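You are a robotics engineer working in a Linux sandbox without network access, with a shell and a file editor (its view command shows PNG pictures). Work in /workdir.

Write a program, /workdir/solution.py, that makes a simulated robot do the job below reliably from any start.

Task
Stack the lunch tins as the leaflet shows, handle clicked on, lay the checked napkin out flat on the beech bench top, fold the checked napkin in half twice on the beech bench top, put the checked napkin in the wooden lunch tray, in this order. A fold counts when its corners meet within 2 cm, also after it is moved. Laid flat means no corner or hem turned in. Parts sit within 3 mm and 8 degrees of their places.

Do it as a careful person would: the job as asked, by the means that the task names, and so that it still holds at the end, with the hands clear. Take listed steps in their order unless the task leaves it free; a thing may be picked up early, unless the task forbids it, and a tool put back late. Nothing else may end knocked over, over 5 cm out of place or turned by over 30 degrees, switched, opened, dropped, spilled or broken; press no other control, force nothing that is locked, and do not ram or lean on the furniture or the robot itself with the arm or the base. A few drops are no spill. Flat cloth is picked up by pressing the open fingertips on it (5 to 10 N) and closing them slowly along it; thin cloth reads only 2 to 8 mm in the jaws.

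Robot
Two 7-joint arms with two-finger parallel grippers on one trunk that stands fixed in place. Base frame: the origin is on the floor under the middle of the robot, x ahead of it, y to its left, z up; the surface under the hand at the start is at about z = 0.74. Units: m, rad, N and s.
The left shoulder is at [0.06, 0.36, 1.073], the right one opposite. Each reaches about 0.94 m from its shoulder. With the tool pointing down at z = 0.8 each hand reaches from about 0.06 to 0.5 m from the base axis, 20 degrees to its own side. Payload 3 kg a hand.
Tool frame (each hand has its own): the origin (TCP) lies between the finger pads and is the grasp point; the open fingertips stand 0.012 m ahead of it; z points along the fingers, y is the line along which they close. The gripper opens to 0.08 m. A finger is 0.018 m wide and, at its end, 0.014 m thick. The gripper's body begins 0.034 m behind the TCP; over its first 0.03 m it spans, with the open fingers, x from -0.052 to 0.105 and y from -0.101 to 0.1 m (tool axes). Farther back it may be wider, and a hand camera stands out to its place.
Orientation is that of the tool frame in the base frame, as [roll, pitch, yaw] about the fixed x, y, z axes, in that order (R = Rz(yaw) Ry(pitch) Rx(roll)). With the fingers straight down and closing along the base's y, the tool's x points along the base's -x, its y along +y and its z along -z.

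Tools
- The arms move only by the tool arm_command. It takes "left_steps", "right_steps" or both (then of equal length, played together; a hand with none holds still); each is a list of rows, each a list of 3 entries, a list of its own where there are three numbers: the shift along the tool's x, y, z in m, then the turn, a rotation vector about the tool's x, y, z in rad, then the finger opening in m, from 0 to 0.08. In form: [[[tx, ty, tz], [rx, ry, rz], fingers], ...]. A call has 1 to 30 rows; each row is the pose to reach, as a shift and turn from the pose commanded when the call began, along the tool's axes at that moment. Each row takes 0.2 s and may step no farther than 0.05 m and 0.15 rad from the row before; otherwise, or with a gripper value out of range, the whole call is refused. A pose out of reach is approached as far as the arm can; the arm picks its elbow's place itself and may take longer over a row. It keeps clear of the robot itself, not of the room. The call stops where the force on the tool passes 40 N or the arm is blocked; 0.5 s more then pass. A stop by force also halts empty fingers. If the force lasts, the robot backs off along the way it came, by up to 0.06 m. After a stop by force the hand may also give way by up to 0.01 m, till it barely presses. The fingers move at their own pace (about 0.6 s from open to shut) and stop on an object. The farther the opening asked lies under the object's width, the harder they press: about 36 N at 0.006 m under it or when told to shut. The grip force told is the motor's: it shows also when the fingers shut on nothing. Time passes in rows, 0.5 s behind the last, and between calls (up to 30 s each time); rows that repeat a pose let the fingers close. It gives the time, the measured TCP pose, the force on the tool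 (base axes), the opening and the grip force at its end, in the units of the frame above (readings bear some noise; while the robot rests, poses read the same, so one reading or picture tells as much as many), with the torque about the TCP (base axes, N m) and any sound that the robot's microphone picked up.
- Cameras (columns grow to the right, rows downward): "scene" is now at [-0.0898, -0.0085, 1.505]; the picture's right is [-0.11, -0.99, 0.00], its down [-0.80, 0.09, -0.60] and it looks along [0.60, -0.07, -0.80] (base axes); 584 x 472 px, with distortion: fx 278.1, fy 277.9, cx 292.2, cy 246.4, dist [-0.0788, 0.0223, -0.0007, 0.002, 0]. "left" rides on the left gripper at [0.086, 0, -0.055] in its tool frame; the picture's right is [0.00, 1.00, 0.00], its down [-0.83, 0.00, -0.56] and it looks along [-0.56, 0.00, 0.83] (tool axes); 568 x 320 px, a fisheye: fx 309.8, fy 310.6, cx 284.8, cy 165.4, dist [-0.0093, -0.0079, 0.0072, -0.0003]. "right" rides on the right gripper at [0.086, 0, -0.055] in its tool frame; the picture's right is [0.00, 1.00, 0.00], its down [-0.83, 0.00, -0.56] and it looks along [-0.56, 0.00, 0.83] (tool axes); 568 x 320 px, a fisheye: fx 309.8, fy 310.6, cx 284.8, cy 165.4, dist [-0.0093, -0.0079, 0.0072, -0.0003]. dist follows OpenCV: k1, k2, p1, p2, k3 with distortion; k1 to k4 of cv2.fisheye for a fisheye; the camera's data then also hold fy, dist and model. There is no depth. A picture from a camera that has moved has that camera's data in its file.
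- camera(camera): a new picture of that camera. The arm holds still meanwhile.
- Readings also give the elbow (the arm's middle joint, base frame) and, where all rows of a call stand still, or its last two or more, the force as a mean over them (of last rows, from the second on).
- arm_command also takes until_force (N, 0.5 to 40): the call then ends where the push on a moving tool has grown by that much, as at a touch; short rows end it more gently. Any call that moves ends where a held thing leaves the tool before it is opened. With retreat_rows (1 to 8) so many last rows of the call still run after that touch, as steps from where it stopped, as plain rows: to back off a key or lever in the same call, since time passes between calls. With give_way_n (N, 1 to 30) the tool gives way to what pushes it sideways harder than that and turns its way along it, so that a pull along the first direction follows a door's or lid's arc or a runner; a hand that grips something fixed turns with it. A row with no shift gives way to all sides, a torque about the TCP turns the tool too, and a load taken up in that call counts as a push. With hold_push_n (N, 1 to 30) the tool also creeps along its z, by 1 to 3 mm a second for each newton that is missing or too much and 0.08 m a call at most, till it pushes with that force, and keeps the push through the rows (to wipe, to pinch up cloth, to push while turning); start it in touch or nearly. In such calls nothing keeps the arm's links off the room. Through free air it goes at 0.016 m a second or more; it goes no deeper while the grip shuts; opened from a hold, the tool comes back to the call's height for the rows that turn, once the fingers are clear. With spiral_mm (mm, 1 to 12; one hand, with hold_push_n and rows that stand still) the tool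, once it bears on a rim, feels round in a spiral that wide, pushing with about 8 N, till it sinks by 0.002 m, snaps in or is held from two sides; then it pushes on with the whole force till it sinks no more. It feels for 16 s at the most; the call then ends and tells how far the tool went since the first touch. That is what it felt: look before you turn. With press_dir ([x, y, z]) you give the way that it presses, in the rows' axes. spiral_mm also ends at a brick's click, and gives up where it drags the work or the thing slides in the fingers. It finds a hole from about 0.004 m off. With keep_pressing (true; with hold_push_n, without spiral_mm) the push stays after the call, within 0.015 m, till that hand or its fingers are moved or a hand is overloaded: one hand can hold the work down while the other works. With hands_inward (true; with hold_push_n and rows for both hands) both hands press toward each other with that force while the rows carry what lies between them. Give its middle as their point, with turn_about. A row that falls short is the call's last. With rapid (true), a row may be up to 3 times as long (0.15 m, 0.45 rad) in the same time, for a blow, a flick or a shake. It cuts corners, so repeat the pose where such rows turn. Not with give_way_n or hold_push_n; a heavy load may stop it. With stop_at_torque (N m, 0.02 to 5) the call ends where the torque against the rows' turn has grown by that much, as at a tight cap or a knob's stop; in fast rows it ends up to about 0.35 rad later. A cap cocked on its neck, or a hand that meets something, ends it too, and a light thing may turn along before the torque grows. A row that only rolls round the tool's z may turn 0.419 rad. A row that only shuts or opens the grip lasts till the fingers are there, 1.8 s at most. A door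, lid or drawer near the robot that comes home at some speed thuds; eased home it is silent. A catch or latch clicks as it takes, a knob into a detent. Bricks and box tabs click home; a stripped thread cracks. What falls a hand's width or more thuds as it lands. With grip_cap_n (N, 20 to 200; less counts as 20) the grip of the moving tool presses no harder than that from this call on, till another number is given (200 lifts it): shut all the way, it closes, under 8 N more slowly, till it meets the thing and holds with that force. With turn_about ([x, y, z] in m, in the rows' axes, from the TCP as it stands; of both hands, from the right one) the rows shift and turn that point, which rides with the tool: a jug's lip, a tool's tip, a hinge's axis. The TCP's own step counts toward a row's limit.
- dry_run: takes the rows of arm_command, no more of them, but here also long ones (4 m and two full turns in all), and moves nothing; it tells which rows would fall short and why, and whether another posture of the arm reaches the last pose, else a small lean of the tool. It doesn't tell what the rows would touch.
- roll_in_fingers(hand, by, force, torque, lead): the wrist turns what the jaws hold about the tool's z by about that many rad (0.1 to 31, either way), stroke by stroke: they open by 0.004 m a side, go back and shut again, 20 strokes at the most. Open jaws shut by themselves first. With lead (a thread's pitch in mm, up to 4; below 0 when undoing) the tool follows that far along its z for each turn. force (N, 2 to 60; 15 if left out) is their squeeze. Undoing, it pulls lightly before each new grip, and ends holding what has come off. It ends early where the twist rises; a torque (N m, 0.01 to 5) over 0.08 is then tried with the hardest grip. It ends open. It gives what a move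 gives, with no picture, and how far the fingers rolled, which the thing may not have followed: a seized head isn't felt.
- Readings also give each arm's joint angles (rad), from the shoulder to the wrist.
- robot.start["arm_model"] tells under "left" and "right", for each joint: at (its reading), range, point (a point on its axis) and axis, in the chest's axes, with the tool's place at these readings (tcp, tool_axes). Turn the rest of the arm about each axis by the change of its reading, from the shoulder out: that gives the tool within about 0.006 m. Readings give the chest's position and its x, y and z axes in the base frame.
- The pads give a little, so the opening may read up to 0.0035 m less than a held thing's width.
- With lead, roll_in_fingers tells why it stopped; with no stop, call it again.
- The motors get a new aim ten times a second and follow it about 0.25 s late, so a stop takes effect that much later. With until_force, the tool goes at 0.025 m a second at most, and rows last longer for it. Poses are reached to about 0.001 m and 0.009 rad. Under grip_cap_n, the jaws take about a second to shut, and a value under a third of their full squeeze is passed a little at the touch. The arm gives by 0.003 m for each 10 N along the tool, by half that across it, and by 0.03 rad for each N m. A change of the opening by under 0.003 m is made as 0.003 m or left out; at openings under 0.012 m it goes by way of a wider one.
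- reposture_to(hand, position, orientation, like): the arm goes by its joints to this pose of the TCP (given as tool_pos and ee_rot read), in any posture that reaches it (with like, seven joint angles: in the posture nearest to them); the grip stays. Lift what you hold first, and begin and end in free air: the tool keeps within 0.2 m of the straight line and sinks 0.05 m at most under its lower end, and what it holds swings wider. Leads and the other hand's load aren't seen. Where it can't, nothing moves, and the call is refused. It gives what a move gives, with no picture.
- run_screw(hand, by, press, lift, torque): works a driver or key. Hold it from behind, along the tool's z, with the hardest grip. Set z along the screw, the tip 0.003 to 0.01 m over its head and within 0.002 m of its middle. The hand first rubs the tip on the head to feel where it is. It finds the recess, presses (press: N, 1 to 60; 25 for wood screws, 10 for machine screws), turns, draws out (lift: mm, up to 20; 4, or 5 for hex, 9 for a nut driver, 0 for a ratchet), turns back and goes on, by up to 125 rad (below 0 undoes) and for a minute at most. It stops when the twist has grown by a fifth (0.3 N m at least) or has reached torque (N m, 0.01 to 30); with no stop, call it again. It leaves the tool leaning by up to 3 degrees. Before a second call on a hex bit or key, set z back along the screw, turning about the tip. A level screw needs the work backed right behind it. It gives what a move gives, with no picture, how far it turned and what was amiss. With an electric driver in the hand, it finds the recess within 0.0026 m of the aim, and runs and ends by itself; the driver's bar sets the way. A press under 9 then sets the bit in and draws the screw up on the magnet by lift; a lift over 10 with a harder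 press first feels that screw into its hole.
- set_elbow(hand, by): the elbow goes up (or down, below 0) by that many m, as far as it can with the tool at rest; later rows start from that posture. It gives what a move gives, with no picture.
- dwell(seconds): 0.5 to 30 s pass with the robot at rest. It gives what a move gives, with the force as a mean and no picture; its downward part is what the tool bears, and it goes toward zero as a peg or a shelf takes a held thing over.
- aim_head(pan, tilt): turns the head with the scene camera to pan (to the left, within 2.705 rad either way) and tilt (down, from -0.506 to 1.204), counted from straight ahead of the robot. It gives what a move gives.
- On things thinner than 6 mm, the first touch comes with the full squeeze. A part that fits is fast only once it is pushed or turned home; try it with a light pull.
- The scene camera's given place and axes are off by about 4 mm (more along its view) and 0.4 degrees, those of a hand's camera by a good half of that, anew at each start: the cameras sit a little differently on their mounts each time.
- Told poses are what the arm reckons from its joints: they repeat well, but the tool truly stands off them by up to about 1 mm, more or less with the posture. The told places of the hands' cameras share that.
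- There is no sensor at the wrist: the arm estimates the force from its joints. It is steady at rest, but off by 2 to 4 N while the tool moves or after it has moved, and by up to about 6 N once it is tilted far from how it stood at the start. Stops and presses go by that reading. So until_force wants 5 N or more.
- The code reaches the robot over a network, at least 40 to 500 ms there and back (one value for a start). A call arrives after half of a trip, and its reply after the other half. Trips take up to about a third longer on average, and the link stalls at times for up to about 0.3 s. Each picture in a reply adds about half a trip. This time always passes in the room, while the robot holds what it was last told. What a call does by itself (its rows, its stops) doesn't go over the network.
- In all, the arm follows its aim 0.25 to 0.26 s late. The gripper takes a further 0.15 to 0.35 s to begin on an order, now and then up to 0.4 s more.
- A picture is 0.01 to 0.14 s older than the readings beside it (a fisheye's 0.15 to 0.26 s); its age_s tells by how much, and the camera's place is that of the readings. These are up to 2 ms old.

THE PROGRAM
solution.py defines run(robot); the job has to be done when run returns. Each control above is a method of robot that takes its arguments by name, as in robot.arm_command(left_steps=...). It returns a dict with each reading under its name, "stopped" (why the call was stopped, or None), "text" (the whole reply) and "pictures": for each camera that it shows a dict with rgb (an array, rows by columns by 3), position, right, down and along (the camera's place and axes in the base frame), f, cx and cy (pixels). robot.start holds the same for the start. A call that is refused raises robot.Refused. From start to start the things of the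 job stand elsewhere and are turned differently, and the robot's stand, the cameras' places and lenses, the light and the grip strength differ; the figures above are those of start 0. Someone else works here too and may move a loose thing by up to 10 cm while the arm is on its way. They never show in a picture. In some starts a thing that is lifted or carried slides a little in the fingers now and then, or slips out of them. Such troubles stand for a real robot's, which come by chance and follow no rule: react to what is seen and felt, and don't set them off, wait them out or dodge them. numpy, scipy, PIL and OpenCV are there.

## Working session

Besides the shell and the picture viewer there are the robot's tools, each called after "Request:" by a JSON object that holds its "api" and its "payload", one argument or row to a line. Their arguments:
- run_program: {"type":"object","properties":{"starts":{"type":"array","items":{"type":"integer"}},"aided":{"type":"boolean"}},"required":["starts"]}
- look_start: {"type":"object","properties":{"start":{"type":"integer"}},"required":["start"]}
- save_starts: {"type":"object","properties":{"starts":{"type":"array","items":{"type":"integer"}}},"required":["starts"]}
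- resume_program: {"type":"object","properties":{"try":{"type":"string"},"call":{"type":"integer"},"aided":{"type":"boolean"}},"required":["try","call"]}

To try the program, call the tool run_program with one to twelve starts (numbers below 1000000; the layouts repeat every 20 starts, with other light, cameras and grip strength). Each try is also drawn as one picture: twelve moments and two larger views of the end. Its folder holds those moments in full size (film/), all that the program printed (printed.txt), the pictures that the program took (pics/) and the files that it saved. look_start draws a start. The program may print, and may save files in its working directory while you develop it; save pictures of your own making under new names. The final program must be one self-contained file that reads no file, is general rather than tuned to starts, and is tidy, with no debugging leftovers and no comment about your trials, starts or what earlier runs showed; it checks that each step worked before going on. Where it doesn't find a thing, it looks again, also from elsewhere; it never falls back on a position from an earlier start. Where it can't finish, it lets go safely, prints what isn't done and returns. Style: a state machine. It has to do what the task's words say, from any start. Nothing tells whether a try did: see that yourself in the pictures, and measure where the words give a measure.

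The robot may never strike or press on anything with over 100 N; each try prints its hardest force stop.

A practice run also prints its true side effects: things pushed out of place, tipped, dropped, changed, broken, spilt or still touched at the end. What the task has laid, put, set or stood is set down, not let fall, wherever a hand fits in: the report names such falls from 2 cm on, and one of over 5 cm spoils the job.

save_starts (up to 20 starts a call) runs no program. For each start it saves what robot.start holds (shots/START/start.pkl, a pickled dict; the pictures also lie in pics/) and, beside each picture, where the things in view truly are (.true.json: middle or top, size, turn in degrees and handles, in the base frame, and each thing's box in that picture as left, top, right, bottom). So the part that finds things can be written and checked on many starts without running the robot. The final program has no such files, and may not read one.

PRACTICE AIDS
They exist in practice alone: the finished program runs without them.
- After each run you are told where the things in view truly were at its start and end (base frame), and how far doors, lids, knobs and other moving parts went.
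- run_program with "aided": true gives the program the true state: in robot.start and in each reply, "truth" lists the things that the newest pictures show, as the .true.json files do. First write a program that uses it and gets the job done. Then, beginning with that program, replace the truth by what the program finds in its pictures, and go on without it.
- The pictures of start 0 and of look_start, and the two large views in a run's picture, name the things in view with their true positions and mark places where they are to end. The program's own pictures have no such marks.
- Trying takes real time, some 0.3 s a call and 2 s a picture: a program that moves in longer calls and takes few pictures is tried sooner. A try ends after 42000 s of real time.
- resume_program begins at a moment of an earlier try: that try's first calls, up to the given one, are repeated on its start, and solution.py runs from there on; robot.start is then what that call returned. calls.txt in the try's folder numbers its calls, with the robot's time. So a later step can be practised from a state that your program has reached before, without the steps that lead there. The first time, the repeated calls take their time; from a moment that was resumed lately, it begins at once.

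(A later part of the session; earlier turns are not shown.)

```bash
cd /workdir/dev; sed -n 295,345p p7_napkin.py; cat p1_core.py p2_arms.py
```

```text
    # ------------------------------------------------------------ laying it flat

    def suits(self, hand, grip):
        return self.room.ease({hand: grip}) > -0.01 and grip.point[0] > self.room.near + 0.03

    def take_first_corner(self, corners):
        """The right hand takes one of these corners, or else any part; gives how its yaw differs from the corner's middle line."""
        corners = [k for k in corners if self.suits("right", self.corner_grip("right", k, 0.02, 0.05))]
        for corner, upper in product(corners[:2], (False, True)):
            self.arms.travel({"right": self.corner_grip("right", corner, 0.0, OPEN).shifted(z=0.15)}, self.room)
            corner, close = self.close_look("right", corner)
            grips = [(*self.tip_grip("right", corner, side, upper), side * np.pi / 4)
                     for side in close.sides(corner) if corner.grade > 0.3]
            grips.append((self.corner_grip("right", corner, 0.03, 0.055).pitched(CLOSE_PITCH * upper), None, 0.0))
            grip, inward, twist = next((entry for entry in grips if self.suits("right", entry[0])), (None,) * 3)
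            if grip and self.take_one_layer("right", grip, inward):
                return twist
        for yaw in (0.0, 0.8, 1.6):
            grip = Pose(vec(self.look().middle, BENCH_Z + FINGERTIP), yaw, 0.05).pitched(CLOSE_PITCH)
            if self.suits("right", grip) and self.take_one_layer("right", grip, None):
                return 0.0
        raise Trouble("the napkin was not caught")

    def trail(self, twist, *steps):
        """The right hand carries the hanging napkin through places along and above the trail."""
        path = [Pose(vec(self.trail_start + self.trail_way * along, BENCH_Z + up), bearing(-self.trail_way) + twist, 0.0)
                for along, up in steps]
        self.arms.go("right", *(pose.within_reach("right") for pose in path), leeway=0.05)
        if not self.holds("right"):
            raise Trouble("the napkin slipped")

    def draw_out(self, twist):
        """Let the napkin hang from the right hand and draw it along the bench, so that its far corner comes last."""
        self.arms.go("right", self.arms.pose["right"].shifted(z=0.12), leeway=0.05)
        self.trail(twist, (0.08, 0.45), (0.0, 0.51), (0.07, 0.41), (0.25, 0.35), (0.46, 0.17), (0.53, 0.13))

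    def leave_on_trail(self, twist):
        """Set the drawn-out napkin down; gives the corners at its trailing end."""
        self.arms.travel({"left": self.rest}, self.room, leeway=0.2)
        self.trail(twist, (0.42, 0.05))
        self.release(["right"])
        cloth = self.look(self.trail_start + self.trail_way * 0.25, 0.5)
        end = (cloth.outline @ self.trail_way).min()
        return sorted((k for k in cloth.corners if k.tip @ self.trail_way < end + 0.04), key=lambda k: -k.grade)

    def take_far_end(self, least):
        """The left hand takes the trailing corner if that is far enough from the right one; gives its twist, or None."""
        way, held = self.trail_way, self.arms.pose["right"]
        near = self.trail_start + way * 0.14
        view = viewpoint(vec(near, BENCH_Z), 0.34, bearing(way), 0.45).within_reach("left")
        for attempt in range(3):
"""Stack the lunch tins, then flatten the napkin, fold it twice and put it in the tray."""
from contextlib import suppress
from dataclasses import dataclass, replace
from itertools import combinations, product

import cv2
import numpy as np
from scipy import ndimage, optimize
from scipy.spatial.transform import Rotation

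HANDS = ("left", "right")
SIDE = {"left": 1.0, "right": -1.0}
SHOULDER = {hand: np.array([0.06, 0.36 * SIDE[hand], 1.073]) for hand in HANDS}
BENCH_Z = 0.74
FINGERTIP = 0.0125
OPEN = 0.08
CAMERA_AT = np.array([0.086, 0.0, -0.055])
CAMERA_ALONG = np.array([-0.56, 0.0, 0.83]) / np.hypot(0.56, 0.83)
UP = np.array([0.0, 0.0, 1.0])


class Trouble(Exception):
    """A step did not work."""


# ---------------------------------------------------------------- geometry

def vec(*parts):
    return np.hstack(parts).astype(float)


def unit(v):
    return np.asarray(v, float) / (np.linalg.norm(v) + 1e-12)


def dist(a, b):
    return float(np.linalg.norm(np.subtract(a, b)))


def heading(angle):
    return np.array([np.cos(angle), np.sin(angle)])


def bearing(v):
    return float(np.arctan2(v[1], v[0]))


def across(v):
    return np.array([-v[1], v[0]])


def nearest_angle(angle, wish, period=np.pi):
    """The angle plus whole periods that lies nearest to the wished one."""
    return wish + (angle - wish + period / 2) % period - period / 2


def turn(rotvec):
    return cv2.Rodrigues(np.asarray(rotvec, float))[0]


def fit_line(points):
    """A point on the best straight line through the points, and its direction."""
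    middle = points.mean(0)
    return middle, np.linalg.svd(points - middle, full_matrices=False)[2][0]


def crossing(first, second):
    normals = np.array([across(first[1]), across(second[1])])
    return np.linalg.lstsq(normals, [normals[0] @ first[0], normals[1] @ second[0]], rcond=None)[0]


def best(options, margin, enough=0.02):
    """The first option that has enough margin, else the one with most, and its margin."""
    rated = []
    for option in options:
        rated.append((option, margin(option)))
        if rated[-1][1] >= enough:
            break
    if not rated:
        raise Trouble("there is no way to do it")
    return max(rated, key=lambda entry: entry[1])


@dataclass(frozen=True)
class Pose:
    """A tool pose: fingers down with the camera facing yaw, then leaned by a level rotation vector."""
    point: np.ndarray
    yaw: float
    opening: float = OPEN
    lean: tuple = (0.0, 0.0)

    @property
    def axes(self):
        return turn(vec(self.lean, 0)) @ turn(UP * self.yaw) @ np.diag([-1.0, 1.0, -1.0])

    @property
    def flange(self):
        return self.point - 0.21 * self.axes[:, 2]

    def but(self, **changes):
        return replace(self, **changes)

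    def shifted(self, x=0.0, y=0.0, z=0.0):
        return self.but(point=self.point + (x, y, z))

    def at_height(self, z):
        return self.but(point=vec(self.point[:2], z))

    def pitched(self, angle):
        """Leaned about the line of the jaws; above 0 the fingertips swing the way the camera faces."""
        return self.but(lean=self.lean - angle * across(heading(self.yaw)))

    def toward(self, goal, share):
        return Pose(self.point + (goal.point - self.point) * share, self.yaw + (goal.yaw - self.yaw) * share,
                    goal.opening, self.lean + np.subtract(goal.lean, self.lean) * share)

    def reach(self, hand):
        """How far the arm, with its elbow up, stays from being too folded or too stretched."""
        fingers, flange = self.axes[:, 2], self.flange - SHOULDER[hand]
        along = flange @ fingers
        span = np.hypot(along, np.linalg.norm(flange - along * fingers) - 0.088)
        return min(span - 0.275, 0.71 - span)

    def within_reach(self, hand, most=0.7):
        """Leaned toward or away from the shoulder no more than the arm needs."""
        hinge = across(unit((self.point - SHOULDER[hand])[:2]))
        angles = sorted(np.arange(-most, most + 0.01, 0.05), key=abs)
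        leaned = (self.but(lean=self.lean + hinge * angle) for angle in [0.0] + angles)
        return best(leaned, lambda pose: pose.reach(hand), 0.01)[0]


def pair(middle, angle, span, z, opening=0.0, pitch=0.0, twists=(0.0, 0.0)):
    """Poses of both hands on a line that runs from right to left at an angle, cameras outward but for the twists."""
    poses = {}
    for hand, yaw, twist in zip(HANDS, (angle - np.pi, angle), twists):
        pose = Pose(vec(middle + SIDE[hand] * heading(angle) * span / 2, z), yaw, opening).pitched(pitch)
        poses[hand] = pose.but(yaw=yaw + twist)
    return poses


def arm_gap(poses):
    """How far, seen from above, each wrist stays from the other forearm."""
    gaps = []
    for hand, other in (HANDS, HANDS[::-1]):
        arm, wrist = ((poses[h].flange - SHOULDER[other])[:2] for h in (other, hand))
        gaps.append(dist(wrist, unit(arm) * np.clip(wrist @ unit(arm), 0, np.linalg.norm(arm) - 0.088)))
    return min(gaps) - 0.165


def viewpoint(target, distance, yaw, slant=0.0, opening=OPEN):
    """The pose from which the hand's camera looks at a point, slanted forward from straight down."""
    pose = Pose(np.zeros(3), yaw, opening).pitched(slant - np.arctan2(-CAMERA_ALONG[0], CAMERA_ALONG[2]))
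    return pose.but(point=target - pose.axes @ (CAMERA_AT + CAMERA_ALONG * distance))


def easy_yaw(hand, yaw):
    """Of two opposite ways to hold the hand, the one that suits its wrist."""
    return nearest_angle(yaw, -SIDE[hand] * 0.8)


# ---------------------------------------------------------------- pictures

class View:
    """One picture with its camera model."""

    def __init__(self, picture):
        self.rgb = np.asarray(picture["rgb"])
        self.place = np.array(picture["position"], float)
        u, _, vt = np.linalg.svd(np.array([picture[k] for k in ("right", "down", "along")], float))
        self.axes = u @ vt
        self.focal = np.array([picture["f"], picture.get("fy", picture["f"])])
        self.centre = np.array([picture["cx"], picture["cy"]])
        self.lens = np.array(picture["dist"], float)
        self.fisheye = picture["model"] == "fisheye"
        self.clear = np.ones(self.rgb.shape[:2], np.float32)

    def hide(self, points):
        """Leave out the part of the picture that a solid with these outer points covers."""
        cv2.fillConvexPoly(self.clear, cv2.convexHull(np.int32(self.project(points))), 0)

    def hide_fingers(self, point, axes, opening):
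        for side in (-1, 1):
            outline = [[x, side * (opening / 2 + y), z] for x in (-0.013, 0.013)
                       for y, z in ((-0.002, 0.014), (0.017, 0.014), (0.05, -0.03), (0.0, -0.03))]
            self.hide(point + np.array(outline) @ axes.T)

    def project(self, points):
        """Pixels of points in the base frame."""
        q = (np.asarray(points, float) - self.place) @ self.axes.T
        k = self.lens
        if self.fisheye:
            r = np.hypot(q[..., 0], q[..., 1]) + 1e-12
            t = np.arctan2(r, q[..., 2])
            xy = q[..., :2] * (t * np.polyval([*k[::-1], 1], t * t) / r)[..., None]
        else:
            x, y = np.moveaxis(np.clip(q[..., :2] / np.maximum(q[..., 2:], 1e-3), -2, 2), -1, 0)
            r2 = x * x + y * y
            g = np.polyval([k[4], k[1], k[0], 1], r2)
            xy = np.stack([x * g + 2 * k[2] * x * y + k[3] * (r2 + 2 * x * x),
                           y * g + k[2] * (r2 + 2 * y * y) + 2 * k[3] * x * y], -1)
        return xy * self.focal + self.centre

    def sample(self, points, image=None):
        """The picture's values at a two-dimensional array of points."""
        uv = self.project(points).astype(np.float32)
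        return cv2.remap(self.rgb if image is None else image, uv[..., 0], uv[..., 1], cv2.INTER_LINEAR)


class Plan:
    """A picture redrawn as a map of one level plane; rows run along x, columns along y."""

    def __init__(self, view, middle, half, z, cell):
        steps = np.arange(-round(half / cell), round(half / cell) + 1) * cell
        self.origin, self.cell, self.z = np.asarray(middle[:2]) + steps[0], cell, z
        self.xy = np.stack(np.meshgrid(middle[0] + steps, middle[1] + steps, indexing="ij"), -1)
        points = np.dstack([self.xy, np.full(self.xy.shape[:2], z)])
        self.rgb = view.sample(points).astype(np.float32)
        self.seen = view.sample(points, view.clear) > 0.99

    def place(self, index):
        return self.origin + np.asarray(index, float) * self.cell

    def at(self, image, xy):
        """Values of a map-sized image at places."""
        index = np.moveaxis((np.asarray(xy) - self.origin) / self.cell, -1, 0)
        return ndimage.map_coordinates(image.astype(np.float32), index, order=1)

    def grown(self, mask, by):
        """The mask grown by a distance, or shrunk where that is below 0."""
        if by < 0:
            return ~self.grown(~mask, -by)
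        return cv2.distanceTransform((~mask).astype(np.uint8), cv2.DIST_L2, 5) * self.cell <= by

    def closed(self, mask, by):
        return self.grown(self.grown(mask, by), -by)

    def opened(self, mask, by):
        return self.grown(self.grown(mask, -by), by)


def chroma(rgb):
    """How much redder than green and how much greener than blue the colours are, as logarithms."""
    r, g, b = np.moveaxis(np.log(rgb + 6.0), -1, 0)
    return r - g, g - b


def largest_patch(mask, weight=None):
    labels, count = ndimage.label(mask)
    if not count:
        return mask
    sizes = ndimage.sum(mask if weight is None else weight, labels, range(1, count + 1))
    return labels == 1 + int(np.argmax(sizes))


# ---------------------------------------------------------------- the arms

GIVE = 0.0005


class Arms:
    """Moves the hands through poses and keeps track of what they were last told."""

    def __init__(self, robot):
        self.robot = robot
        self.reading = robot.start
        self.heard = ""
        self.pressed = set()
        self.pose = {h: Pose(np.zeros(3), -SIDE[h] * 1.2, min(max(self.width(h), 0.0), OPEN)) for h in HANDS}
        self.pose = {h: self.measured(h) for h in HANDS}

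    def width(self, hand):
        return self.reading[hand + "_gripper_width"]

    def force(self, hand):
        return np.array(self.reading[hand + "_wrist_force"])

    def measured(self, hand):
        axes = Rotation.from_euler("xyz", self.reading[hand + "_ee_rot"]).as_matrix()
        lean = unit(np.cross(-UP, axes[:, 2])) * np.arccos(np.clip(-axes[2, 2], -1, 1))
        yaw = nearest_angle(bearing(-(turn(-lean) @ axes)[:, 0]), self.pose[hand].yaw, 2 * np.pi)
        return Pose(np.array(self.reading[hand + "_tool_pos"], float), yaw, self.pose[hand].opening, lean[:2])

    def play(self, rows, **options):
        """Send poses of 0.2 s each; returns why the robot stopped early, or None."""
        for first in range(0, len(next(iter(rows.values()))), 30):
            steps = {}
            for hand, poses in rows.items():
                origin, back = self.pose[hand].point, self.pose[hand].axes.T
                steps[hand + "_steps"] = [
                    [(back @ (p.point - origin)).tolist(), Rotation.from_matrix(back @ p.axes).as_rotvec().tolist(),
                     float(p.opening)] for p in poses[first:first + 30]]
            self.reading = self.robot.arm_command(**steps, **options)
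            self.heard += self.reading["text"].partition("heard:")[2]
            stopped = self.reading["stopped"]
            for hand, poses in rows.items():
                self.keep_track(hand, poses[first:first + 30][-1], stopped, "hold_push_n" in options)
            if stopped:
                return stopped
        return None

    def keep_track(self, hand, goal, stopped, pressing):
        """A press leaves the commanded pose deeper than the hand; it is estimated, and measured once the hand is free."""
        risen = goal.point[2] - self.pose[hand].point[2]
        self.pose[hand] = goal
        measured, fingers = self.measured(hand), goal.axes[:, 2]
        if stopped:
            self.pose[hand] = measured
        elif pressing:
            depth = (measured.point - goal.point - GIVE * self.force(hand)) @ fingers
            self.pose[hand] = goal.shifted(*depth * fingers)
        elif hand in self.pressed and risen > 0.02:
            self.pose[hand] = goal.but(point=measured.point)
            self.pressed.remove(hand)
        if pressing:
            self.pressed.add(hand)

    def rows(self, routes, speed):
        """Cut routes with equal numbers of waypoints into rows that the hands play together."""
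        rows = {hand: [] for hand in routes}
        last = {hand: self.pose[hand] for hand in routes}
        for goals in zip(*routes.values()):
            goals = dict(zip(routes, goals))
            need = max(max(dist(last[h].point, g.point) / (0.2 * speed),
                           (abs(g.yaw - last[h].yaw) + dist(g.lean, last[h].lean)) / 0.14) for h, g in goals.items())
            count = max(int(np.ceil(need - 1e-6)), 1)
            for hand, goal in goals.items():
                rows[hand] += [last[hand].toward(goal, (k + 1) / count) for k in range(count)]
            last = goals
        return rows

    def follow(self, routes, speed=0.24, ease=0, leeway=0.02, **options):
        """Move hands along waypoints, the last stretch in at least ease rows; any stop on the way is trouble."""
        routes = {hand: list(route) for hand, route in routes.items()}
        for hand, route in routes.items():
            before = ([self.pose[hand]] + route)[-2]
            route[-1:-1] = [before.toward(route[-1], k / ease) for k in range(1, ease)]
        stopped = self.play(self.rows(routes, speed), **options)
        if stopped:
            raise Trouble(stopped)
        for hand in routes:
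            short = dist(self.measured(hand).point, self.pose[hand].point)
            if short > 0.02:
                self.pose[hand] = self.measured(hand)
            if short > leeway:
                raise Trouble(f"the {hand} hand fell short")

    def go(self, hand, *route, **options):
        self.follow({hand: route}, **options)

    def look(self, camera):
        view = View(self.robot.camera(camera=camera)["pictures"][camera])
        if camera in HANDS:
            pose = self.measured(camera)
            view.hide_fingers(pose.point, pose.axes, self.width(camera))
        return view

    def travel(self, goals, room, **options):
        """Up, across and down to poses, high enough to pass over whatever stands in the way."""
        if all(dist(self.pose[hand].point, goal.point) < 0.1 for hand, goal in goals.items()):
            return self.follow({hand: [goal] for hand, goal in goals.items()}, **options)
        for height in (0.85, 0.98, 1.1):
            routes = {}
            for hand, goal in goals.items():
                ends = self.pose[hand], goal
                routes[hand] = [p.at_height(max(p.point[2], height)).within_reach(hand) for p in ends] + [goal]
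            if all(room.clearance(a.toward(b, share)) > 0.025
                   for a, b, _ in routes.values() for share in np.linspace(0.1, 0.9, 9)):
                break
        self.follow(routes, **options)
```

```bash
cd /workdir/dev; cat p3_room.py p6_clothsee.py p8_tray.py p9_job.py dbg.py x_room.py x_40.py
```

```text
# ---------------------------------------------------------------- the room

TRAY_HALF = 0.125
TRAY_FLOOR = 0.745
TRAY_TOP = 0.77
BOARD_HALF = 0.16
BOARD_Z = 0.752
HAND_BALLS = np.array([[0, y, -0.069, 0.035] for y in (-0.07, -0.035, 0, 0.035, 0.07)] + [
    [0, 0, -0.005, 0.02], [0, 0.03, -0.02, 0.015], [0, -0.03, -0.02, 0.015], [-0.033, 0, -0.056, 0.022],
    [0.05, 0, -0.065, 0.025], [0.086, 0, -0.06, 0.026], [0, 0, -0.16, 0.06]])


@dataclass(frozen=True)
class Square:
    centre: np.ndarray
    yaw: float
    half: float

    def gap(self, points):
        """Distances of points from the square, below 0 inside it."""
        way = heading(self.yaw)
        beyond = np.abs((points - self.centre) @ np.array([way, across(way)]).T) - self.half
        return np.linalg.norm(np.maximum(beyond, 0), axis=-1) + np.minimum(beyond.max(-1), 0)

    def rim(self):
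        return rectangle(self.centre, self.yaw, 2 * self.half, 2 * self.half)


def rectangle(centre, angle, length, width):
    """Points along the sides of a rectangle whose length lies at an angle."""
    a, b = heading(angle) * length / 2, across(heading(angle)) * width / 2
    corners = centre + np.array([a + b, a - b, -a - b, b - a, a + b])
    return np.vstack([np.linspace(p, q, 6, endpoint=False) for p, q in zip(corners, corners[1:])])


@dataclass
class Room:
    """The bench's near and right edges and what stands on it; posts are rows of x, y, radius and top."""
    near: float
    right: float
    board: Square
    tray: Square
    posts: np.ndarray

    def floor_gap(self, points, tray=True):
        """The least distance of points on the bench from its edges and from the things on it."""
        gaps = [points[:, 0] - self.near, points[:, 1] - self.right, self.board.gap(points),
                np.linalg.norm(points[:, None] - self.posts[:, :2], axis=-1) - self.posts[:, 2]]
        return min(gap.min() for gap in gaps + [self.tray.gap(points)] * tray)

    def level(self, xy):
        """The height of the surface at a place."""
        return BOARD_Z if self.board.gap(xy) < 0.03 else TRAY_FLOOR if self.tray.gap(xy) < 0 else BENCH_Z

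    def clearance(self, pose):
        """How far a hand stays from the things that stand up from the bench."""
        balls = pose.point + HAND_BALLS[:, :3] @ pose.axes.T
        beside = np.linalg.norm(balls[:, None, :2] - self.posts[:, :2], axis=-1) - self.posts[:, 2]
        posts = np.maximum(beside, balls[:, 2:] - self.posts[:, 3]).min(1, initial=1)
        walls = np.maximum(abs(self.tray.gap(balls[:, :2])), balls[:, 2] - TRAY_TOP + 0.008)
        return (np.minimum(posts, walls) - HAND_BALLS[:, 3]).min()

    def wrist_gap(self, hand, pose):
        """How far the wrist, which stands off the hand toward the shoulder, stays from those things."""
        fingers, arm = pose.axes[:, 2], SHOULDER[hand] - pose.flange
        wrist = pose.flange + 0.088 * unit(arm - fingers * (arm @ fingers))
        beside = np.linalg.norm(wrist[:2] - self.posts[:, :2], axis=-1) - self.posts[:, 2]
        return np.hypot(np.maximum(beside, 0), np.maximum(wrist[2] - self.posts[:, 3], 0)).min(initial=1) - 0.075

    def ease(self, poses):
        """The least margin that hands have to the limits of their arms and wrists, to things and to each other."""
        margins = [arm_gap(poses)] if len(poses) == 2 else []
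        for hand, pose in poses.items():
            twist = SIDE[hand] * (pose.yaw - bearing(pose.point - SHOULDER[hand]))
            margins += [pose.reach(hand), 0.1 * min(1.9 - twist, twist + 3.45), self.clearance(pose), self.wrist_gap(hand, pose)]
        return min(margins)


def find_square(plan, redness, half):
    """The square of that size which is redder along the inside of its sides than outside them, or None."""
    steps = np.arange(-round(1.5 * half / plan.cell), round(1.5 * half / plan.cell) + 1) * plan.cell
    grid = np.stack(np.meshgrid(steps, steps, indexing="ij"), -1)
    found = []
    for yaw in np.radians(np.arange(-45, 45, 2.5)):
        score = 0
        for way in (heading(yaw + k * np.pi / 2) for k in range(4)):
            inside = (half - grid @ way) / 0.01
            kernel = inside * np.exp(-inside ** 2) * (abs(grid @ across(way)) < half - 0.01)
            score += np.clip(cv2.filter2D(np.float32(redness), -1, 2 * kernel / abs(kernel).sum()), -0.15, 0.15) / 4
        found.append((score.max(), Square(plan.xy.reshape(-1, 2)[score.argmax()], yaw, half)))
    score, square = max(found, key=lambda entry: entry[0])
    return square if score > 0.045 else None


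def find_room(view):
    """The room as the head's camera shows it, or None."""
    plan = Plan(view, (0.62, -0.08), 0.78, BENCH_Z + 0.008, 0.004)
    x, y = np.moveaxis(plan.xy, -1, 0)
    redness, yellowness = chroma(cv2.GaussianBlur(plan.rgb, (0, 0), 0.8))
    middle = plan.seen & (np.hypot(x - 0.7, y + 0.15) < 0.25)
    red, yellow = np.median(redness[middle]), np.median(yellowness[middle])
    wood = plan.seen & (yellowness > 0.62 * yellow) & (redness > 0.4 * red)
    patch = largest_patch(plan.opened(wood, 0.012), middle)
    near = np.median(np.where(patch, x, np.inf).min(0)[patch.any(0)]) + 0.016
    right = np.median(np.where(patch, y, np.inf).min(1)[patch.any(1)][:150])
    shade = np.where(wood | (redness > red), np.clip(redness - red, -0.1, 0.25), 0)
    tray = find_square(plan, shade, TRAY_HALF)
    board = tray and find_square(plan, shade * (tray.gap(plan.xy) > 0.04), BOARD_HALF)
    if not board:
        return None
    others = plan.seen & ~wood & (x > near + 0.02) & (x < near + 0.7) & (y > right + 0.02) & (y < right + 1.19)
    others = plan.opened(others & (board.gap(plan.xy) > 0.03) & (tray.gap(plan.xy) > 0.02), 0.008)
    labels, count = ndimage.label(plan.closed(others, 0.02))
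    posts = [np.zeros((0, 4))]
    for thing in (labels == k + 1 for k in range(count)):
        napkin_or_arm = redness[thing].mean() > red or x[thing].min() < near + 0.04
        if not napkin_or_arm:
            depth = np.cumsum(thing, 0) * plan.cell
            height = np.minimum(0.02 + 1.4 * depth, 0.27 if thing.sum() * plan.cell ** 2 > 0.03 else 0.035)
            cells = np.dstack([x, y, np.full(x.shape, 0.018), BENCH_Z + height])
            posts.append(cells[::6, ::6][(thing & (depth < 0.2))[::6, ::6]])
    return Room(near, right, board, tray, np.vstack(posts))


# ---------------------------------------------------------------- seeing the napkin

NAPKIN = 0.352
CHECKS = 24
CHECK = NAPKIN / CHECKS


@dataclass
class Corner:
    """A point of the napkin's outline; match tells how much the checks there look like one of its own corners."""
    tip: np.ndarray
    inward: np.ndarray
    angle: float
    flaw: float
    match: float = 0.0

    @property
    def grade(self):
        """About 1 for a corner of the napkin that lies flat, below 0.5 for other points."""
        return self.match - 0.8 * abs(self.angle - np.pi / 2) - 40 * max(self.flaw - 0.002, 0)

    def hem(self, side):
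        """The direction of the hem that leaves the corner to the left (1) or right (-1) of its middle line."""
        return heading(bearing(self.inward) + side * self.angle / 2)


class Cloth:
    """The napkin as it shows in a plan."""

    def __init__(self, plan):
        self.plan = plan
        redness, yellowness = chroma(cv2.GaussianBlur(plan.rgb, (0, 0), 0.7))
        self.redness = redness
        self.mask = self._segment(redness, yellowness)
        self.area = self.mask.sum() * plan.cell ** 2
        self.middle = plan.xy[self.mask].mean(0) if self.area else None
        contours, _ = cv2.findContours(self.mask.astype(np.uint8), cv2.RETR_EXTERNAL, cv2.CHAIN_APPROX_NONE)
        self.outline = self._evened(plan.place(contours[0][:, 0, ::-1])) if self.area > 4e-4 else np.zeros((0, 2))
        self.cut = plan.at(plan.grown(~np.pad(plan.seen[1:-1, 1:-1], 1), 0.004), self.outline) > 0
        self.corners = self._corners()

    def _segment(self, redness, yellowness):
        plan = self.plan
        tint = redness - 1.2 * yellowness
        wood = np.percentile(tint[plan.seen], 35) if plan.seen.any() else 0
        red = plan.opened(plan.seen & (tint > wood + 0.55) & (redness > 0.4), 0.0018)
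        labels, count = ndimage.label(red)
        sizes = np.bincount(labels.ravel()) * plan.cell ** 2
        squares = red & (sizes < 4 * CHECK ** 2)[labels]
        core = largest_patch(plan.closed(squares, 0.016), squares / sizes[labels])
        if len(np.unique(labels[core & squares])) < 6:
            return np.zeros_like(core)
        core = largest_patch(plan.closed(red & plan.grown(core, 0.03), 0.014), core)
        near = plan.grown(core, 1.7 * CHECK)
        around = plan.seen & plan.grown(near, 0.03) & ~near
        on_red_wood = around.any() and np.median(redness[around]) > np.percentile(redness[core], 10) + 0.2
        paleness = np.minimum(redness, 0.3) * (0.4 if on_red_wood else 1) - 1.2 * yellowness
        white = np.percentile(paleness[core], 25)
        floor = np.percentile(paleness[around], 50) if around.any() else wood
        glare = (plan.rgb[..., 1] > 243) & (redness < 0.06) & ~plan.grown(core, 1.1 * CHECK)
        cloth = plan.seen & near & ~glare & (paleness > white - np.clip(0.42 * (white - floor), 0.06, 0.16))
        cloth = plan.opened(ndimage.binary_fill_holes(cloth | core), 0.003)
        return ndimage.binary_fill_holes(largest_patch(plan.closed(cloth, 0.008), core))

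    @staticmethod
    def _evened(outline):
        """The outline with a point every 2 mm."""
        ring = np.vstack([outline, outline[:1]])
        run = np.r_[0, np.cumsum(np.linalg.norm(np.diff(ring, axis=0), axis=1))]
        return np.stack([np.interp(np.arange(0, run[-1], 0.002), run, ring[:, k]) for k in (0, 1)], -1)

    def _corners(self, arm=20):
        """Places where two fairly straight stretches of the outline meet in a point."""
        ring = self.outline
        if len(ring) < 4 * arm:
            return []
        chord = (np.roll(ring, arm, 0) + np.roll(ring, -arm, 0)) / 2
        sharpness = np.linalg.norm(chord - ring, axis=1) * (self.plan.at(self.mask, (chord + ring) / 2) > 0.5)
        peaks = (sharpness == ndimage.maximum_filter1d(sharpness, arm + 1, mode="wrap")) & (sharpness > 0.014)
        found = []
        for i in np.flatnonzero(peaks):
            if self.cut[(i + np.arange(-arm // 2, arm // 2 + 1)) % len(ring)].any():
                continue
            sides = [ring[(i + way * np.arange(5, arm + 5)) % len(ring)] for way in (-1, 1)]
            lines = [fit_line(side) for side in sides]
            ways = [way * np.sign(way @ (middle - ring[i])) for middle, way in lines]
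            tip = crossing(*lines)
            flaw = max(np.abs((side - tip) @ across(way)).max() for side, way in zip(sides, ways))
            if dist(tip, ring[i]) > 0.018:
                tip, flaw = ring[i], flaw + 0.01
            inward = unit(ways[0] + ways[1])
            found.append(Corner(tip, inward, np.arccos(np.clip(ways[0] @ ways[1], -1, 1)), flaw,
                                self._corner_match(tip, inward)))
        return found

    def _likeness(self, points, u, v):
        """Best correlation, over small shifts, of the picture with the checks at check coordinates u and v."""
        shifts = np.array([[x, y] for x in (-1, 0, 1) for y in (-1, 0, 1)]) * 0.003
        seen = np.minimum(self.plan.at(self.redness, points + shifts[:, None]), 0.8)
        stripes = np.array([((u + i) % 2 < 1) * 1.0 + ((v + j) % 2 < 1) for i in (0, 1) for j in (0, 1)])
        seen, checks = [(m - m.mean(1)[:, None]) / (m.std(1)[:, None] + 1e-6) for m in (seen, stripes ** 2)]
        return (checks @ seen.T / len(u)).max(1)

    def _corner_match(self, tip, inward):
        u, v = np.mgrid[0.25:3:0.5, 0.25:3:0.5].reshape(2, -1)
        ways = [heading(bearing(inward) - np.pi / 4 + twist) for twist in (-0.1, 0, 0.1)]
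        return max(self._likeness(tip + CHECK * (np.outer(u, w) + np.outer(v, across(w))), u, v).max() for w in ways)

    def sides(self, corner):
        """A corner's hems, first the one across which the cloth lies flatter."""
        u, v = np.mgrid[0.25:3.5:0.5, 0.25:2:0.5].reshape(2, -1)
        strips = {side: np.outer(u, corner.hem(-side)) + side * np.outer(v, across(corner.hem(-side))) for side in (-1, 1)}
        return sorted(strips, key=lambda side: -self._likeness(corner.tip + CHECK * strips[side], u, v).max())

    def edge_at(self, spot, inward, leeway=0.025):
        """The spot moved along a line onto the outline, or None where the outline does not show there."""
        depth, aside = (self.outline - spot) @ inward, (self.outline - spot) @ across(inward)
        here = (abs(depth) < leeway) & (abs(aside) < 0.012) & ~self.cut
        return spot + inward * np.percentile(depth[here], 20) if here.sum() > 5 else None

    def phase(self, spot, way, breadth=1.75):
        """How far, as an angle, a spot lies along a way behind the beginning of a red stripe; breadth is in checks."""
        t, s = np.mgrid[-1.875:2:0.25, -breadth:breadth:8j].reshape(2, -1)
        seen = self.plan.at(self.redness, spot + CHECK * (np.outer(t, way) + np.outer(s, across(way))))
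        return np.angle(1j * seen @ np.exp(-1j * np.pi * t))

    def halfway(self, a, b):
        """The point between two points of the outline that has as many checks before it as behind it."""
        points = np.linspace(a + unit(b - a) * 2 * CHECK, b - unit(b - a) * 2 * CHECK, 81)
        count = np.unwrap([self.phase(point, unit(b - a)) for point in points])
        if abs((count[-1] - count[0]) / np.pi + 4 - CHECKS) > 1.6:
            return (a + b) / 2
        return points[np.argmin(abs(count - (count[0] + count[-1]) / 2))]

    def bend(self, a, b):
        """How far the outline strays from the straight line between two of its points."""
        i, j = sorted(int(np.argmin(np.linalg.norm(self.outline - p, axis=1))) for p in (a, b))
        stretches = self.outline[i:j + 1], np.vstack([self.outline[j:], self.outline[:i + 1]])
        return np.abs((min(stretches, key=len) - a) @ across(unit(b - a))).max()

    def hems(self):
        """Pairs of the napkin's own corners that have one hem between them, the neatest first."""
        found = []
        for a, b in combinations([k for k in self.corners if k.grade > 0.35], 2):
            way = unit(b.tip - a.tip)
            same_side = (a.inward @ across(way)) * (b.inward @ across(way)) > 0.2
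            if same_side and min(a.inward @ way, -b.inward @ way) > 0.35 and 0.3 < dist(a.tip, b.tip) < 0.37:
                fault = abs(dist(a.tip, b.tip) - NAPKIN) + 0.5 * self.bend(a.tip, b.tip)
                found.append((fault - 0.03 * min(a.grade, b.grade), a, b))
        return [(a, b) for _, a, b in sorted(found, key=lambda entry: entry[0])]

    def quad(self):
        """The corners of the four-sided figure that fits the outline, in order round it, or None."""
        if len(self.outline) < 80 or self.cut.mean() > 0.1:
            return None
        box = cv2.boxPoints(cv2.minAreaRect(self.outline.astype(np.float32))).astype(float)
        lines = []
        for a, b in zip(box, np.roll(box, -1, 0)):
            along = (self.outline - a) @ unit(b - a) / dist(a, b)
            side = self.outline[(abs(along - 0.5) < 0.4) & (abs((self.outline - a) @ across(unit(b - a))) < 0.035)]
            if len(side) < 15:
                return None
            lines.append(fit_line(side))
        return np.array([crossing(lines[k - 1], lines[k]) for k in range(4)])

    def flatness(self):
        """How well the worst part shows the checks of the open napkin, and how much its worst corner or hem lacks."""
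        quad = self.quad()
        if quad is None or self.area < 0.9 * NAPKIN ** 2:
            return 0.0, NAPKIN
        blocks = []
        for i, j in np.mgrid[:CHECKS:4, :CHECKS:4].reshape(2, -1).T:
            u, v = np.mgrid[i + 0.25:i + 4:0.5, j + 0.25:j + 4:0.5].reshape(2, -1)
            s, t = u / CHECKS, v / CHECKS
            blocks.append(self._likeness(np.stack([(1 - s) * (1 - t), s * (1 - t), s * t, (1 - s) * t], -1) @ quad, u, v))
        rim = np.vstack([np.linspace(a, b, 24) for a, b in zip(quad, np.roll(quad, -1, 0))])
        gaps = np.linalg.norm(rim[:, None] - self.outline, axis=-1).min(1)
        return np.min(blocks, 0).max(), gaps.max()


# ---------------------------------------------------------------- moving the tray

ASIDE = {hand: Pose(vec(0.45, 0.5 * SIDE[hand], 1.15), -0.5 * SIDE[hand]) for hand in HANDS}


def step_aside(arms):
    """Both hands up and out of the head's view."""
    arms.follow({hand: [arms.pose[hand].at_height(max(arms.pose[hand].point[2], 1.0)), ASIDE[hand]] for hand in HANDS}, leeway=1)


class Tray:
    """Slides the tray over the bench with the right hand on its far wall."""

    def __init__(self, arms, room):
        self.arms, self.room = arms, room
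        self.home = None
        self.parking = Square(vec(room.near + 0.185, room.right + 0.14), 0.0, TRAY_HALF)

    def locate(self):
        room = self.room
        for distance in (0.4, 0.48, 0.4):
            view = viewpoint(vec(room.tray.centre + (0.015, 0), BENCH_Z), distance, 0.0, 0.13).within_reach("right")
            self.arms.travel({"right": view}, room, leeway=0.2)
            tray = find_tray(self.arms.look("right"), room.tray.centre, 0.13)
            if tray:
                room.tray = tray
                return
            step_aside(self.arms)
            room.tray = (find_room(self.arms.look("scene")) or room).tray
        raise Trouble("the tray is not to be seen")

    @staticmethod
    def grip(tray, opening, up=0.0):
        return Pose(vec(tray.centre + heading(tray.yaw) * 0.1225, TRAY_TOP + 0.002 + up), tray.yaw + np.pi / 2, opening)

    def take(self):
        arms = self.arms
        for _ in range(3):
            self.locate()
            tray = self.room.tray
            arms.travel({"right": self.grip(tray, 0.03, 0.08)}, self.room)
            arms.go("right", self.grip(tray, 0.03, 0.018))
            if not arms.play(arms.rows({"right": [self.grip(tray, 0.03)]}, 0.05), until_force=9):
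                arms.play({"right": [self.grip(tray, 0.0)]}, grip_cap_n=40)
                if 0.0025 < arms.width("right") < 0.012:
                    self.home = self.home or tray
                    return
            self.let_go()
        raise Trouble("the tray was not caught")

    def let_go(self):
        pose = self.arms.measured("right").but(opening=0.02)
        self.arms.go("right", pose, pose, pose, pose.shifted(z=0.08), leeway=1)

    def slide(self, goal):
        """Along the bench's near side, round the things farther back."""
        self.take()
        start = self.room.tray
        nearer, farther = sorted((start, goal), key=lambda tray: tray.centre[0])
        corner = replace(farther, centre=vec(nearer.centre[0], farther.centre[1]))
        try:
            self.arms.go("right", self.grip(corner, 0.0), self.grip(goal, 0.0), speed=0.15)
            if self.arms.width("right") < 0.0025:
                raise Trouble("the tray slipped")
            self.room.tray = goal
        finally:
            self.let_go()

    def stands_at(self, place):
        tray = self.room.tray
        return dist(tray.centre, place.centre) < 0.025 and abs(nearest_angle(tray.yaw - place.yaw, 0, np.pi / 2)) < 0.15


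# ---------------------------------------------------------------- the job

class Job:
    """The state machine: each state is a method that does one step, checks it, and names the next state."""

    TRIES = {"look_round": 4, "stack_tins": 24, "flatten": 12}
    CLOTH_STEPS = "flatten", "fold_once", "fold_twice", "fill_tray", "check"
    TASKS = ("the tins are not stacked with the handle clicked on", "the napkin is not laid out flat",
             "the napkin is not folded twice", "the napkin is not in the tray", "the tray is not back in its place")

    def __init__(self, robot):
        self.robot, self.arms = robot, Arms(robot)
        self.room = self.tins = self.tray = self.napkin = self.cloth = None
        self.visits = {}
        self.done = 0

    def look_round(self):
        self.robot.aim_head(pan=(0.0, -0.15, 0.15, 0.0)[self.visits["look_round"] - 1], tilt=0.9)
        step_aside(self.arms)
        self.room = find_room(self.arms.look("scene"))
        if not self.room:
            return "look_round"
        self.tins, self.tray = Tins(self.arms, self.room), Tray(self.arms, self.room)
        return "stack_tins"

    def stack_tins(self):
        self.tins.survey()
        if PARTS[self.tins.top] is not GRIP:
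            self.tins.add()
            return "stack_tins"
        self.done = 1
        self.napkin = Napkin(self.arms, self.room)
        return "park_tray"

    def park_tray(self):
        self.arms.travel({"left": self.napkin.rest}, self.room, leeway=0.2)
        self.tray.locate()
        if self.tray.home is None or not self.tray.stands_at(self.tray.parking):
            self.tray.slide(self.tray.parking)
        return "flatten"

    def flatten(self):
        self.done = 1
        self.cloth = self.napkin.flatten()
        self.done = 2
        return "fold_once"

    def fold_once(self):
        self.cloth = self.napkin.fold_once(self.cloth)
        return "fold_twice"

    def fold_twice(self):
        self.napkin.fold_twice(self.cloth)
        self.done = 3
        return "fetch_tray"

    def fetch_tray(self):
        self.tray.slide(self.napkin.berth)
        return "fill_tray"

    def fill_tray(self):
        self.napkin.put_in_tray()
        self.done = 4
        return "return_tray"

    def return_tray(self):
        self.tray.slide(self.tray.home)
        self.tray.locate()
        return "check" if self.tray.stands_at(self.tray.home) else "return_tray"

    def check(self):
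        self.napkin.check_in_tray()
        self.done = 5
        return "finish"

    def recover(self, state):
        """Free the hands after a step that did not work."""
        if state == "stack_tins" and self.tins.carrying:
            self.tins.set_down()
        if state in self.CLOTH_STEPS:
            self.napkin.let_go()

    def finish(self):
        if self.tray and self.tray.home and not self.tray.stands_at(self.tray.home):
            step_aside(self.arms)
            self.tray.slide(self.tray.home)
        step_aside(self.arms)

    def attempt(self, action, *arguments):
        """Do something again till nothing stops it, three times at the most."""
        for _ in range(3):
            with suppress(Trouble, self.robot.Refused):
                return action(*arguments)

    def run(self):
        state = "look_round"
        while state != "finish":
            self.visits[state] = self.visits.get(state, 0) + 1
            if self.visits[state] > self.TRIES.get(state, 14):
                break
            try:
                log('##', state, self.arms.reading["t"])
                state = getattr(self, state)()
            except (Trouble, self.robot.Refused) as trouble:
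                print(f"{state}: {str(trouble)[:70]}")
                log('TROUBLE', str(trouble)[:100], [l[:150] for l in self.arms.reading['text'].split('\n') if 'reach' in l])
                self.attempt(self.recover, state)
                if state in self.CLOTH_STEPS:
                    state = "park_tray"
        self.attempt(self.finish)
        print("done" if self.done == len(self.TASKS) else "not done: " + "; ".join(self.TASKS[self.done:]))


def run(robot):
    Job(robot).run()


# ---- development only
import os, pickle
START=int(os.getcwd().split('start')[-1].split('_')[0]) if 'start' in os.getcwd().split('/')[-1] else 0
def log(*a):
    with open('log.txt','a') as f: print(*[np.round(x,4).tolist() if isinstance(x,(np.ndarray,float)) else x for x in a],file=f)
LIMIT=[1e9]
class Quit(Exception): pass
class Spy:
    def __init__(s,robot):
        s.r=robot; s.start=robot.start; s.Refused=robot.Refused; s.last=robot.start; s.n=0; s.truth={t['name']:t for t in robot.start.get('truth',[])}; s.calls=0; s.cloth=0
    def __getattr__(s,name):
        def call(**k):
            if s.last.get('t',0)>LIMIT[0]: print('time limit'); raise Quit()
            r=getattr(s.r,name)(**k); s.calls+=1
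            if 'hold_push_n' in k and s.cloth: log('   [%d t=%.0f] press'%(s.calls,r['t']),[(h[0],round(r[h+'_gripper_width']*1000,1),round(r[h+'_tool_pos'][2]*1000-740,1),round(r[h+'_wrist_force'][2])) for h in HANDS if h+'_steps' in k])
            if 't' in r: s.last=r
            if r.get('stopped'): log('   [%d t=%.1f] %s'%(s.calls,s.last['t'],r['stopped'][:90]))
            if name=='camera':
                import inspect
                fn=[f.function for f in inspect.stack()[1:6] if not f.function.startswith(('look','<','view','glance'))][0]
                for t in r.get('truth',[]): s.truth[t['name']]=t
                d=dict(r); d['readings']={a:b for a,b in s.last.items() if a not in('pictures','truth')}
                pickle.dump(d,open('%03d_%s.pkl'%(s.calls,fn),'wb'))
                t=next((t for t in r.get('truth',[]) if 'napkin' in t['name']),None)
                if t and s.cloth:
                    c=np.array(t['own_corners']); 
                    line='%s open %.2f top %.3f'%(fn,t['lies_open'],t['top_z'])+' '+str(np.int32(c*1000-[0,0,741]).tolist()).replace(' ','')
                    d=sorted(dist(a,b) for a,b in combinations(c,2))
                    if t['lies_open']<0.56: line+=' S%d'%(d[-1]*1000) if d[-1]<0.12 else ' P%d,%d'%(d[0]*1000,d[1]*1000)
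                    if line!=getattr(s,'line',0): log('   [%d t=%.1f] '%(s.calls,s.last['t'])+line)
                    s.line=line
            return r
        return call
ROOM=Room(0.2080,-0.6400,Square(vec(0.4080,0.3640),0.044,0.160),Square(vec(0.3760,-0.3560),-0.087,0.125),np.array([[0.584, -0.5, 0.018, 0.771], [0.584, -0.428, 0.018, 0.771], [0.608, -0.476, 0.018, 0.775], [0.632, -0.524, 0.018, 0.775], [0.632, -0.452, 0.018, 0.775], [0.656, -0.5, 0.018, 0.775], [0.656, -0.428, 0.018, 0.775], [0.68, -0.452, 0.018, 0.775], [0.704, -0.452, 0.018, 0.775], [0.728, -0.452, 0.018, 0.775], [0.656, 0.508, 0.018, 0.771], [0.68, 0.388, 0.018, 0.782], [0.68, 0.46, 0.018, 0.799], [0.704, 0.22, 0.018, 0.766], [0.704, 0.292, 0.018, 0.782], [0.704, 0.364, 0.018, 0.805], [0.704, 0.436, 0.018, 0.827], [0.704, 0.508, 0.018, 0.838], [0.728, 0.148, 0.018, 0.777], [0.728, 0.22, 0.018, 0.799], [0.728, 0.292, 0.018, 0.816], [0.728, 0.364, 0.018, 0.838], [0.728, 0.436, 0.018, 0.861], [0.728, 0.508, 0.018, 0.872], [0.752, 0.124, 0.018, 0.805], [0.752, 0.196, 0.018, 0.827], [0.752, 0.268, 0.018, 0.844], [0.752, 0.388, 0.018, 0.883], [0.752, 0.46, 0.018, 0.9], [0.752, 0.532, 0.018, 0.855], [0.776, 0.148, 0.018, 0.844], [0.776, 0.22, 0.018, 0.866], [0.776, 0.292, 0.018, 0.883], [0.776, 0.412, 0.018, 0.922], [0.776, 0.484, 0.018, 0.939], [0.8, 0.1, 0.018, 0.861], [0.8, 0.172, 0.018, 0.889], [0.8, 0.244, 0.018, 0.906], [0.8, 0.316, 0.018, 0.928], [0.8, 0.388, 0.018, 0.95], [0.8, 0.46, 0.018, 0.967], [0.8, 0.532, 0.018, 0.922], [0.824, 0.172, 0.018, 0.922], [0.824, 0.244, 0.018, 0.939], [0.824, 0.316, 0.018, 0.962], [0.824, 0.388, 0.018, 0.984], [0.824, 0.46, 0.018, 1.001], [0.824, 0.532, 0.018, 0.956], [0.848, 0.172, 0.018, 0.956], [0.848, 0.244, 0.018, 0.973], [0.848, 0.316, 0.018, 0.995], [0.848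, 0.388, 0.018, 1.01], [0.848, 0.46, 0.018, 1.01], [0.872, 0.148, 0.018, 0.978], [0.872, 0.22, 0.018, 1.001], [0.872, 0.292, 0.018, 1.01], [0.872, 0.364, 0.018, 0.978], [0.896, 0.148, 0.018, 1.01], [0.896, 0.22, 0.018, 1.01], [0.336, 0.334, 0.008, 0.914], [0.342, 0.222, 0.008, 0.914], [0.339, 0.278, 0.048, 0.917]]))
class TNapkin(Napkin):
    def hoist(s,lay):
        super().hoist(lay)
        if lay.length<0.2: s.hung()
    def hung(s): s.arms.look('scene')
def run(robot):
    r=Spy(robot); r.cloth=1; arms=Arms(r); room=ROOM
    k=TNapkin(arms,room); tray=Tray(arms,room); room.tray=tray.parking
    k.to_fold=across(heading(np.radians(150))); k.last_seen=vec(.565,-.12)
    cloth=k.folded(NAPKIN,HALF)
    k.fold_twice(cloth)
```

```bash
cd /workdir/dev; cat t_raw.py; cat ../runs/031_start10/log.txt | tail -30; ls ../runs/031_start10 ../runs/030_start10; python t_raw.py 2 1.0 ../runs/031_start10/0{12,14,16,18}_fold_twice.pkl ../runs/030_start10/0{11,13,19,21}_fold_twice.pkl
```

```text
from tl import *
# usage: t_raw.py cols scale files(pkl)
ims=[]
for f in sys.argv[3:]:
    v,r=load(f); im=v.rgb[::-1,::-1,::-1] if v.fisheye else v.rgb[...,::-1]
    im=cv2.resize(im,None,fx=float(sys.argv[2]),fy=float(sys.argv[2]),interpolation=cv2.INTER_CUBIC); cv2.putText(im,f.split('start')[-1][:-4],(3,14),0,.5,(0,255,0)); ims.append(im)
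sheet(ims,int(sys.argv[1]))
  berth [0.53, -0.325] 0.2 0.0102
   [2 t=129.6] folded open 0.50 top 0.759 [[759,-118,2],[761,-124,2],[455,43,0],[453,53,1]] P6,10
folded [-1, 1, 2, -8] 0.9852
   [4 t=133.5] astride open 0.50 top 0.759 [[759,-118,2],[761,-124,2],[455,43,0],[453,53,1]] P6,10
  border left -0.2311 1.1993
  border right -0.771 -0.6597
   [9 t=140] press [('r', 2.5, 15.1, 10)]
   [12 t=142.4] fold_twice open 0.43 top 0.796 [[714,-144,2],[716,-148,3],[451,-7,0],[449,2,1]] P4,9
  ends 306.287 -1.6401
   [14 t=144.2] fold_twice open 0.43 top 0.797 [[714,-143,2],[716,-148,3],[451,-7,0],[449,2,1]] P5,9
  width 0.0032 [-2.0, 0.0, 5.0]
   [16 t=147.3] fold_twice open 0.41 top 0.797 [[698,-117,2],[700,-123,3],[453,-9,0],[454,1,1]] P6,10
   [18 t=148.4] fold_twice open 0.39 top 0.797 [[690,-102,5],[692,-107,2],[452,-9,0],[455,0,1]] P6,9
  plan [0.545, -0.015] 121.4056 -1 0.0209
   [20 t=153.0] hoist open 0.09 top 0.937 [[365,-31,60],[363,-40,54],[396,-95,0],[355,-74,13]] S93
   [26 t=165.7] folded open 0.29 top 0.773 [[471,27,0],[470,11,0],[436,-66,0],[438,-18,0]] S99
folded [23, 18, 28, -4] 1.1617
../runs/030_start10:
002_folded.pkl
004_astride.pkl
005_astride.pkl
011_fold_twice.pkl
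013_fold_twice.pkl
019_fold_twice.pkl
021_fold_twice.pkl
023_hoist.pkl
029_folded.pkl
031_folded.pkl
calls.txt
film
film.png
log.txt
pics
printed.txt
solution.py

../runs/031_start10:
002_folded.pkl
004_astride.pkl
005_astride.pkl
012_fold_twice.pkl
014_fold_twice.pkl
016_fold_twice.pkl
018_fold_twice.pkl
020_hoist.pkl
026_folded.pkl
calls.txt
film
film.png
log.txt
pics
printed.txt
solution.py
```

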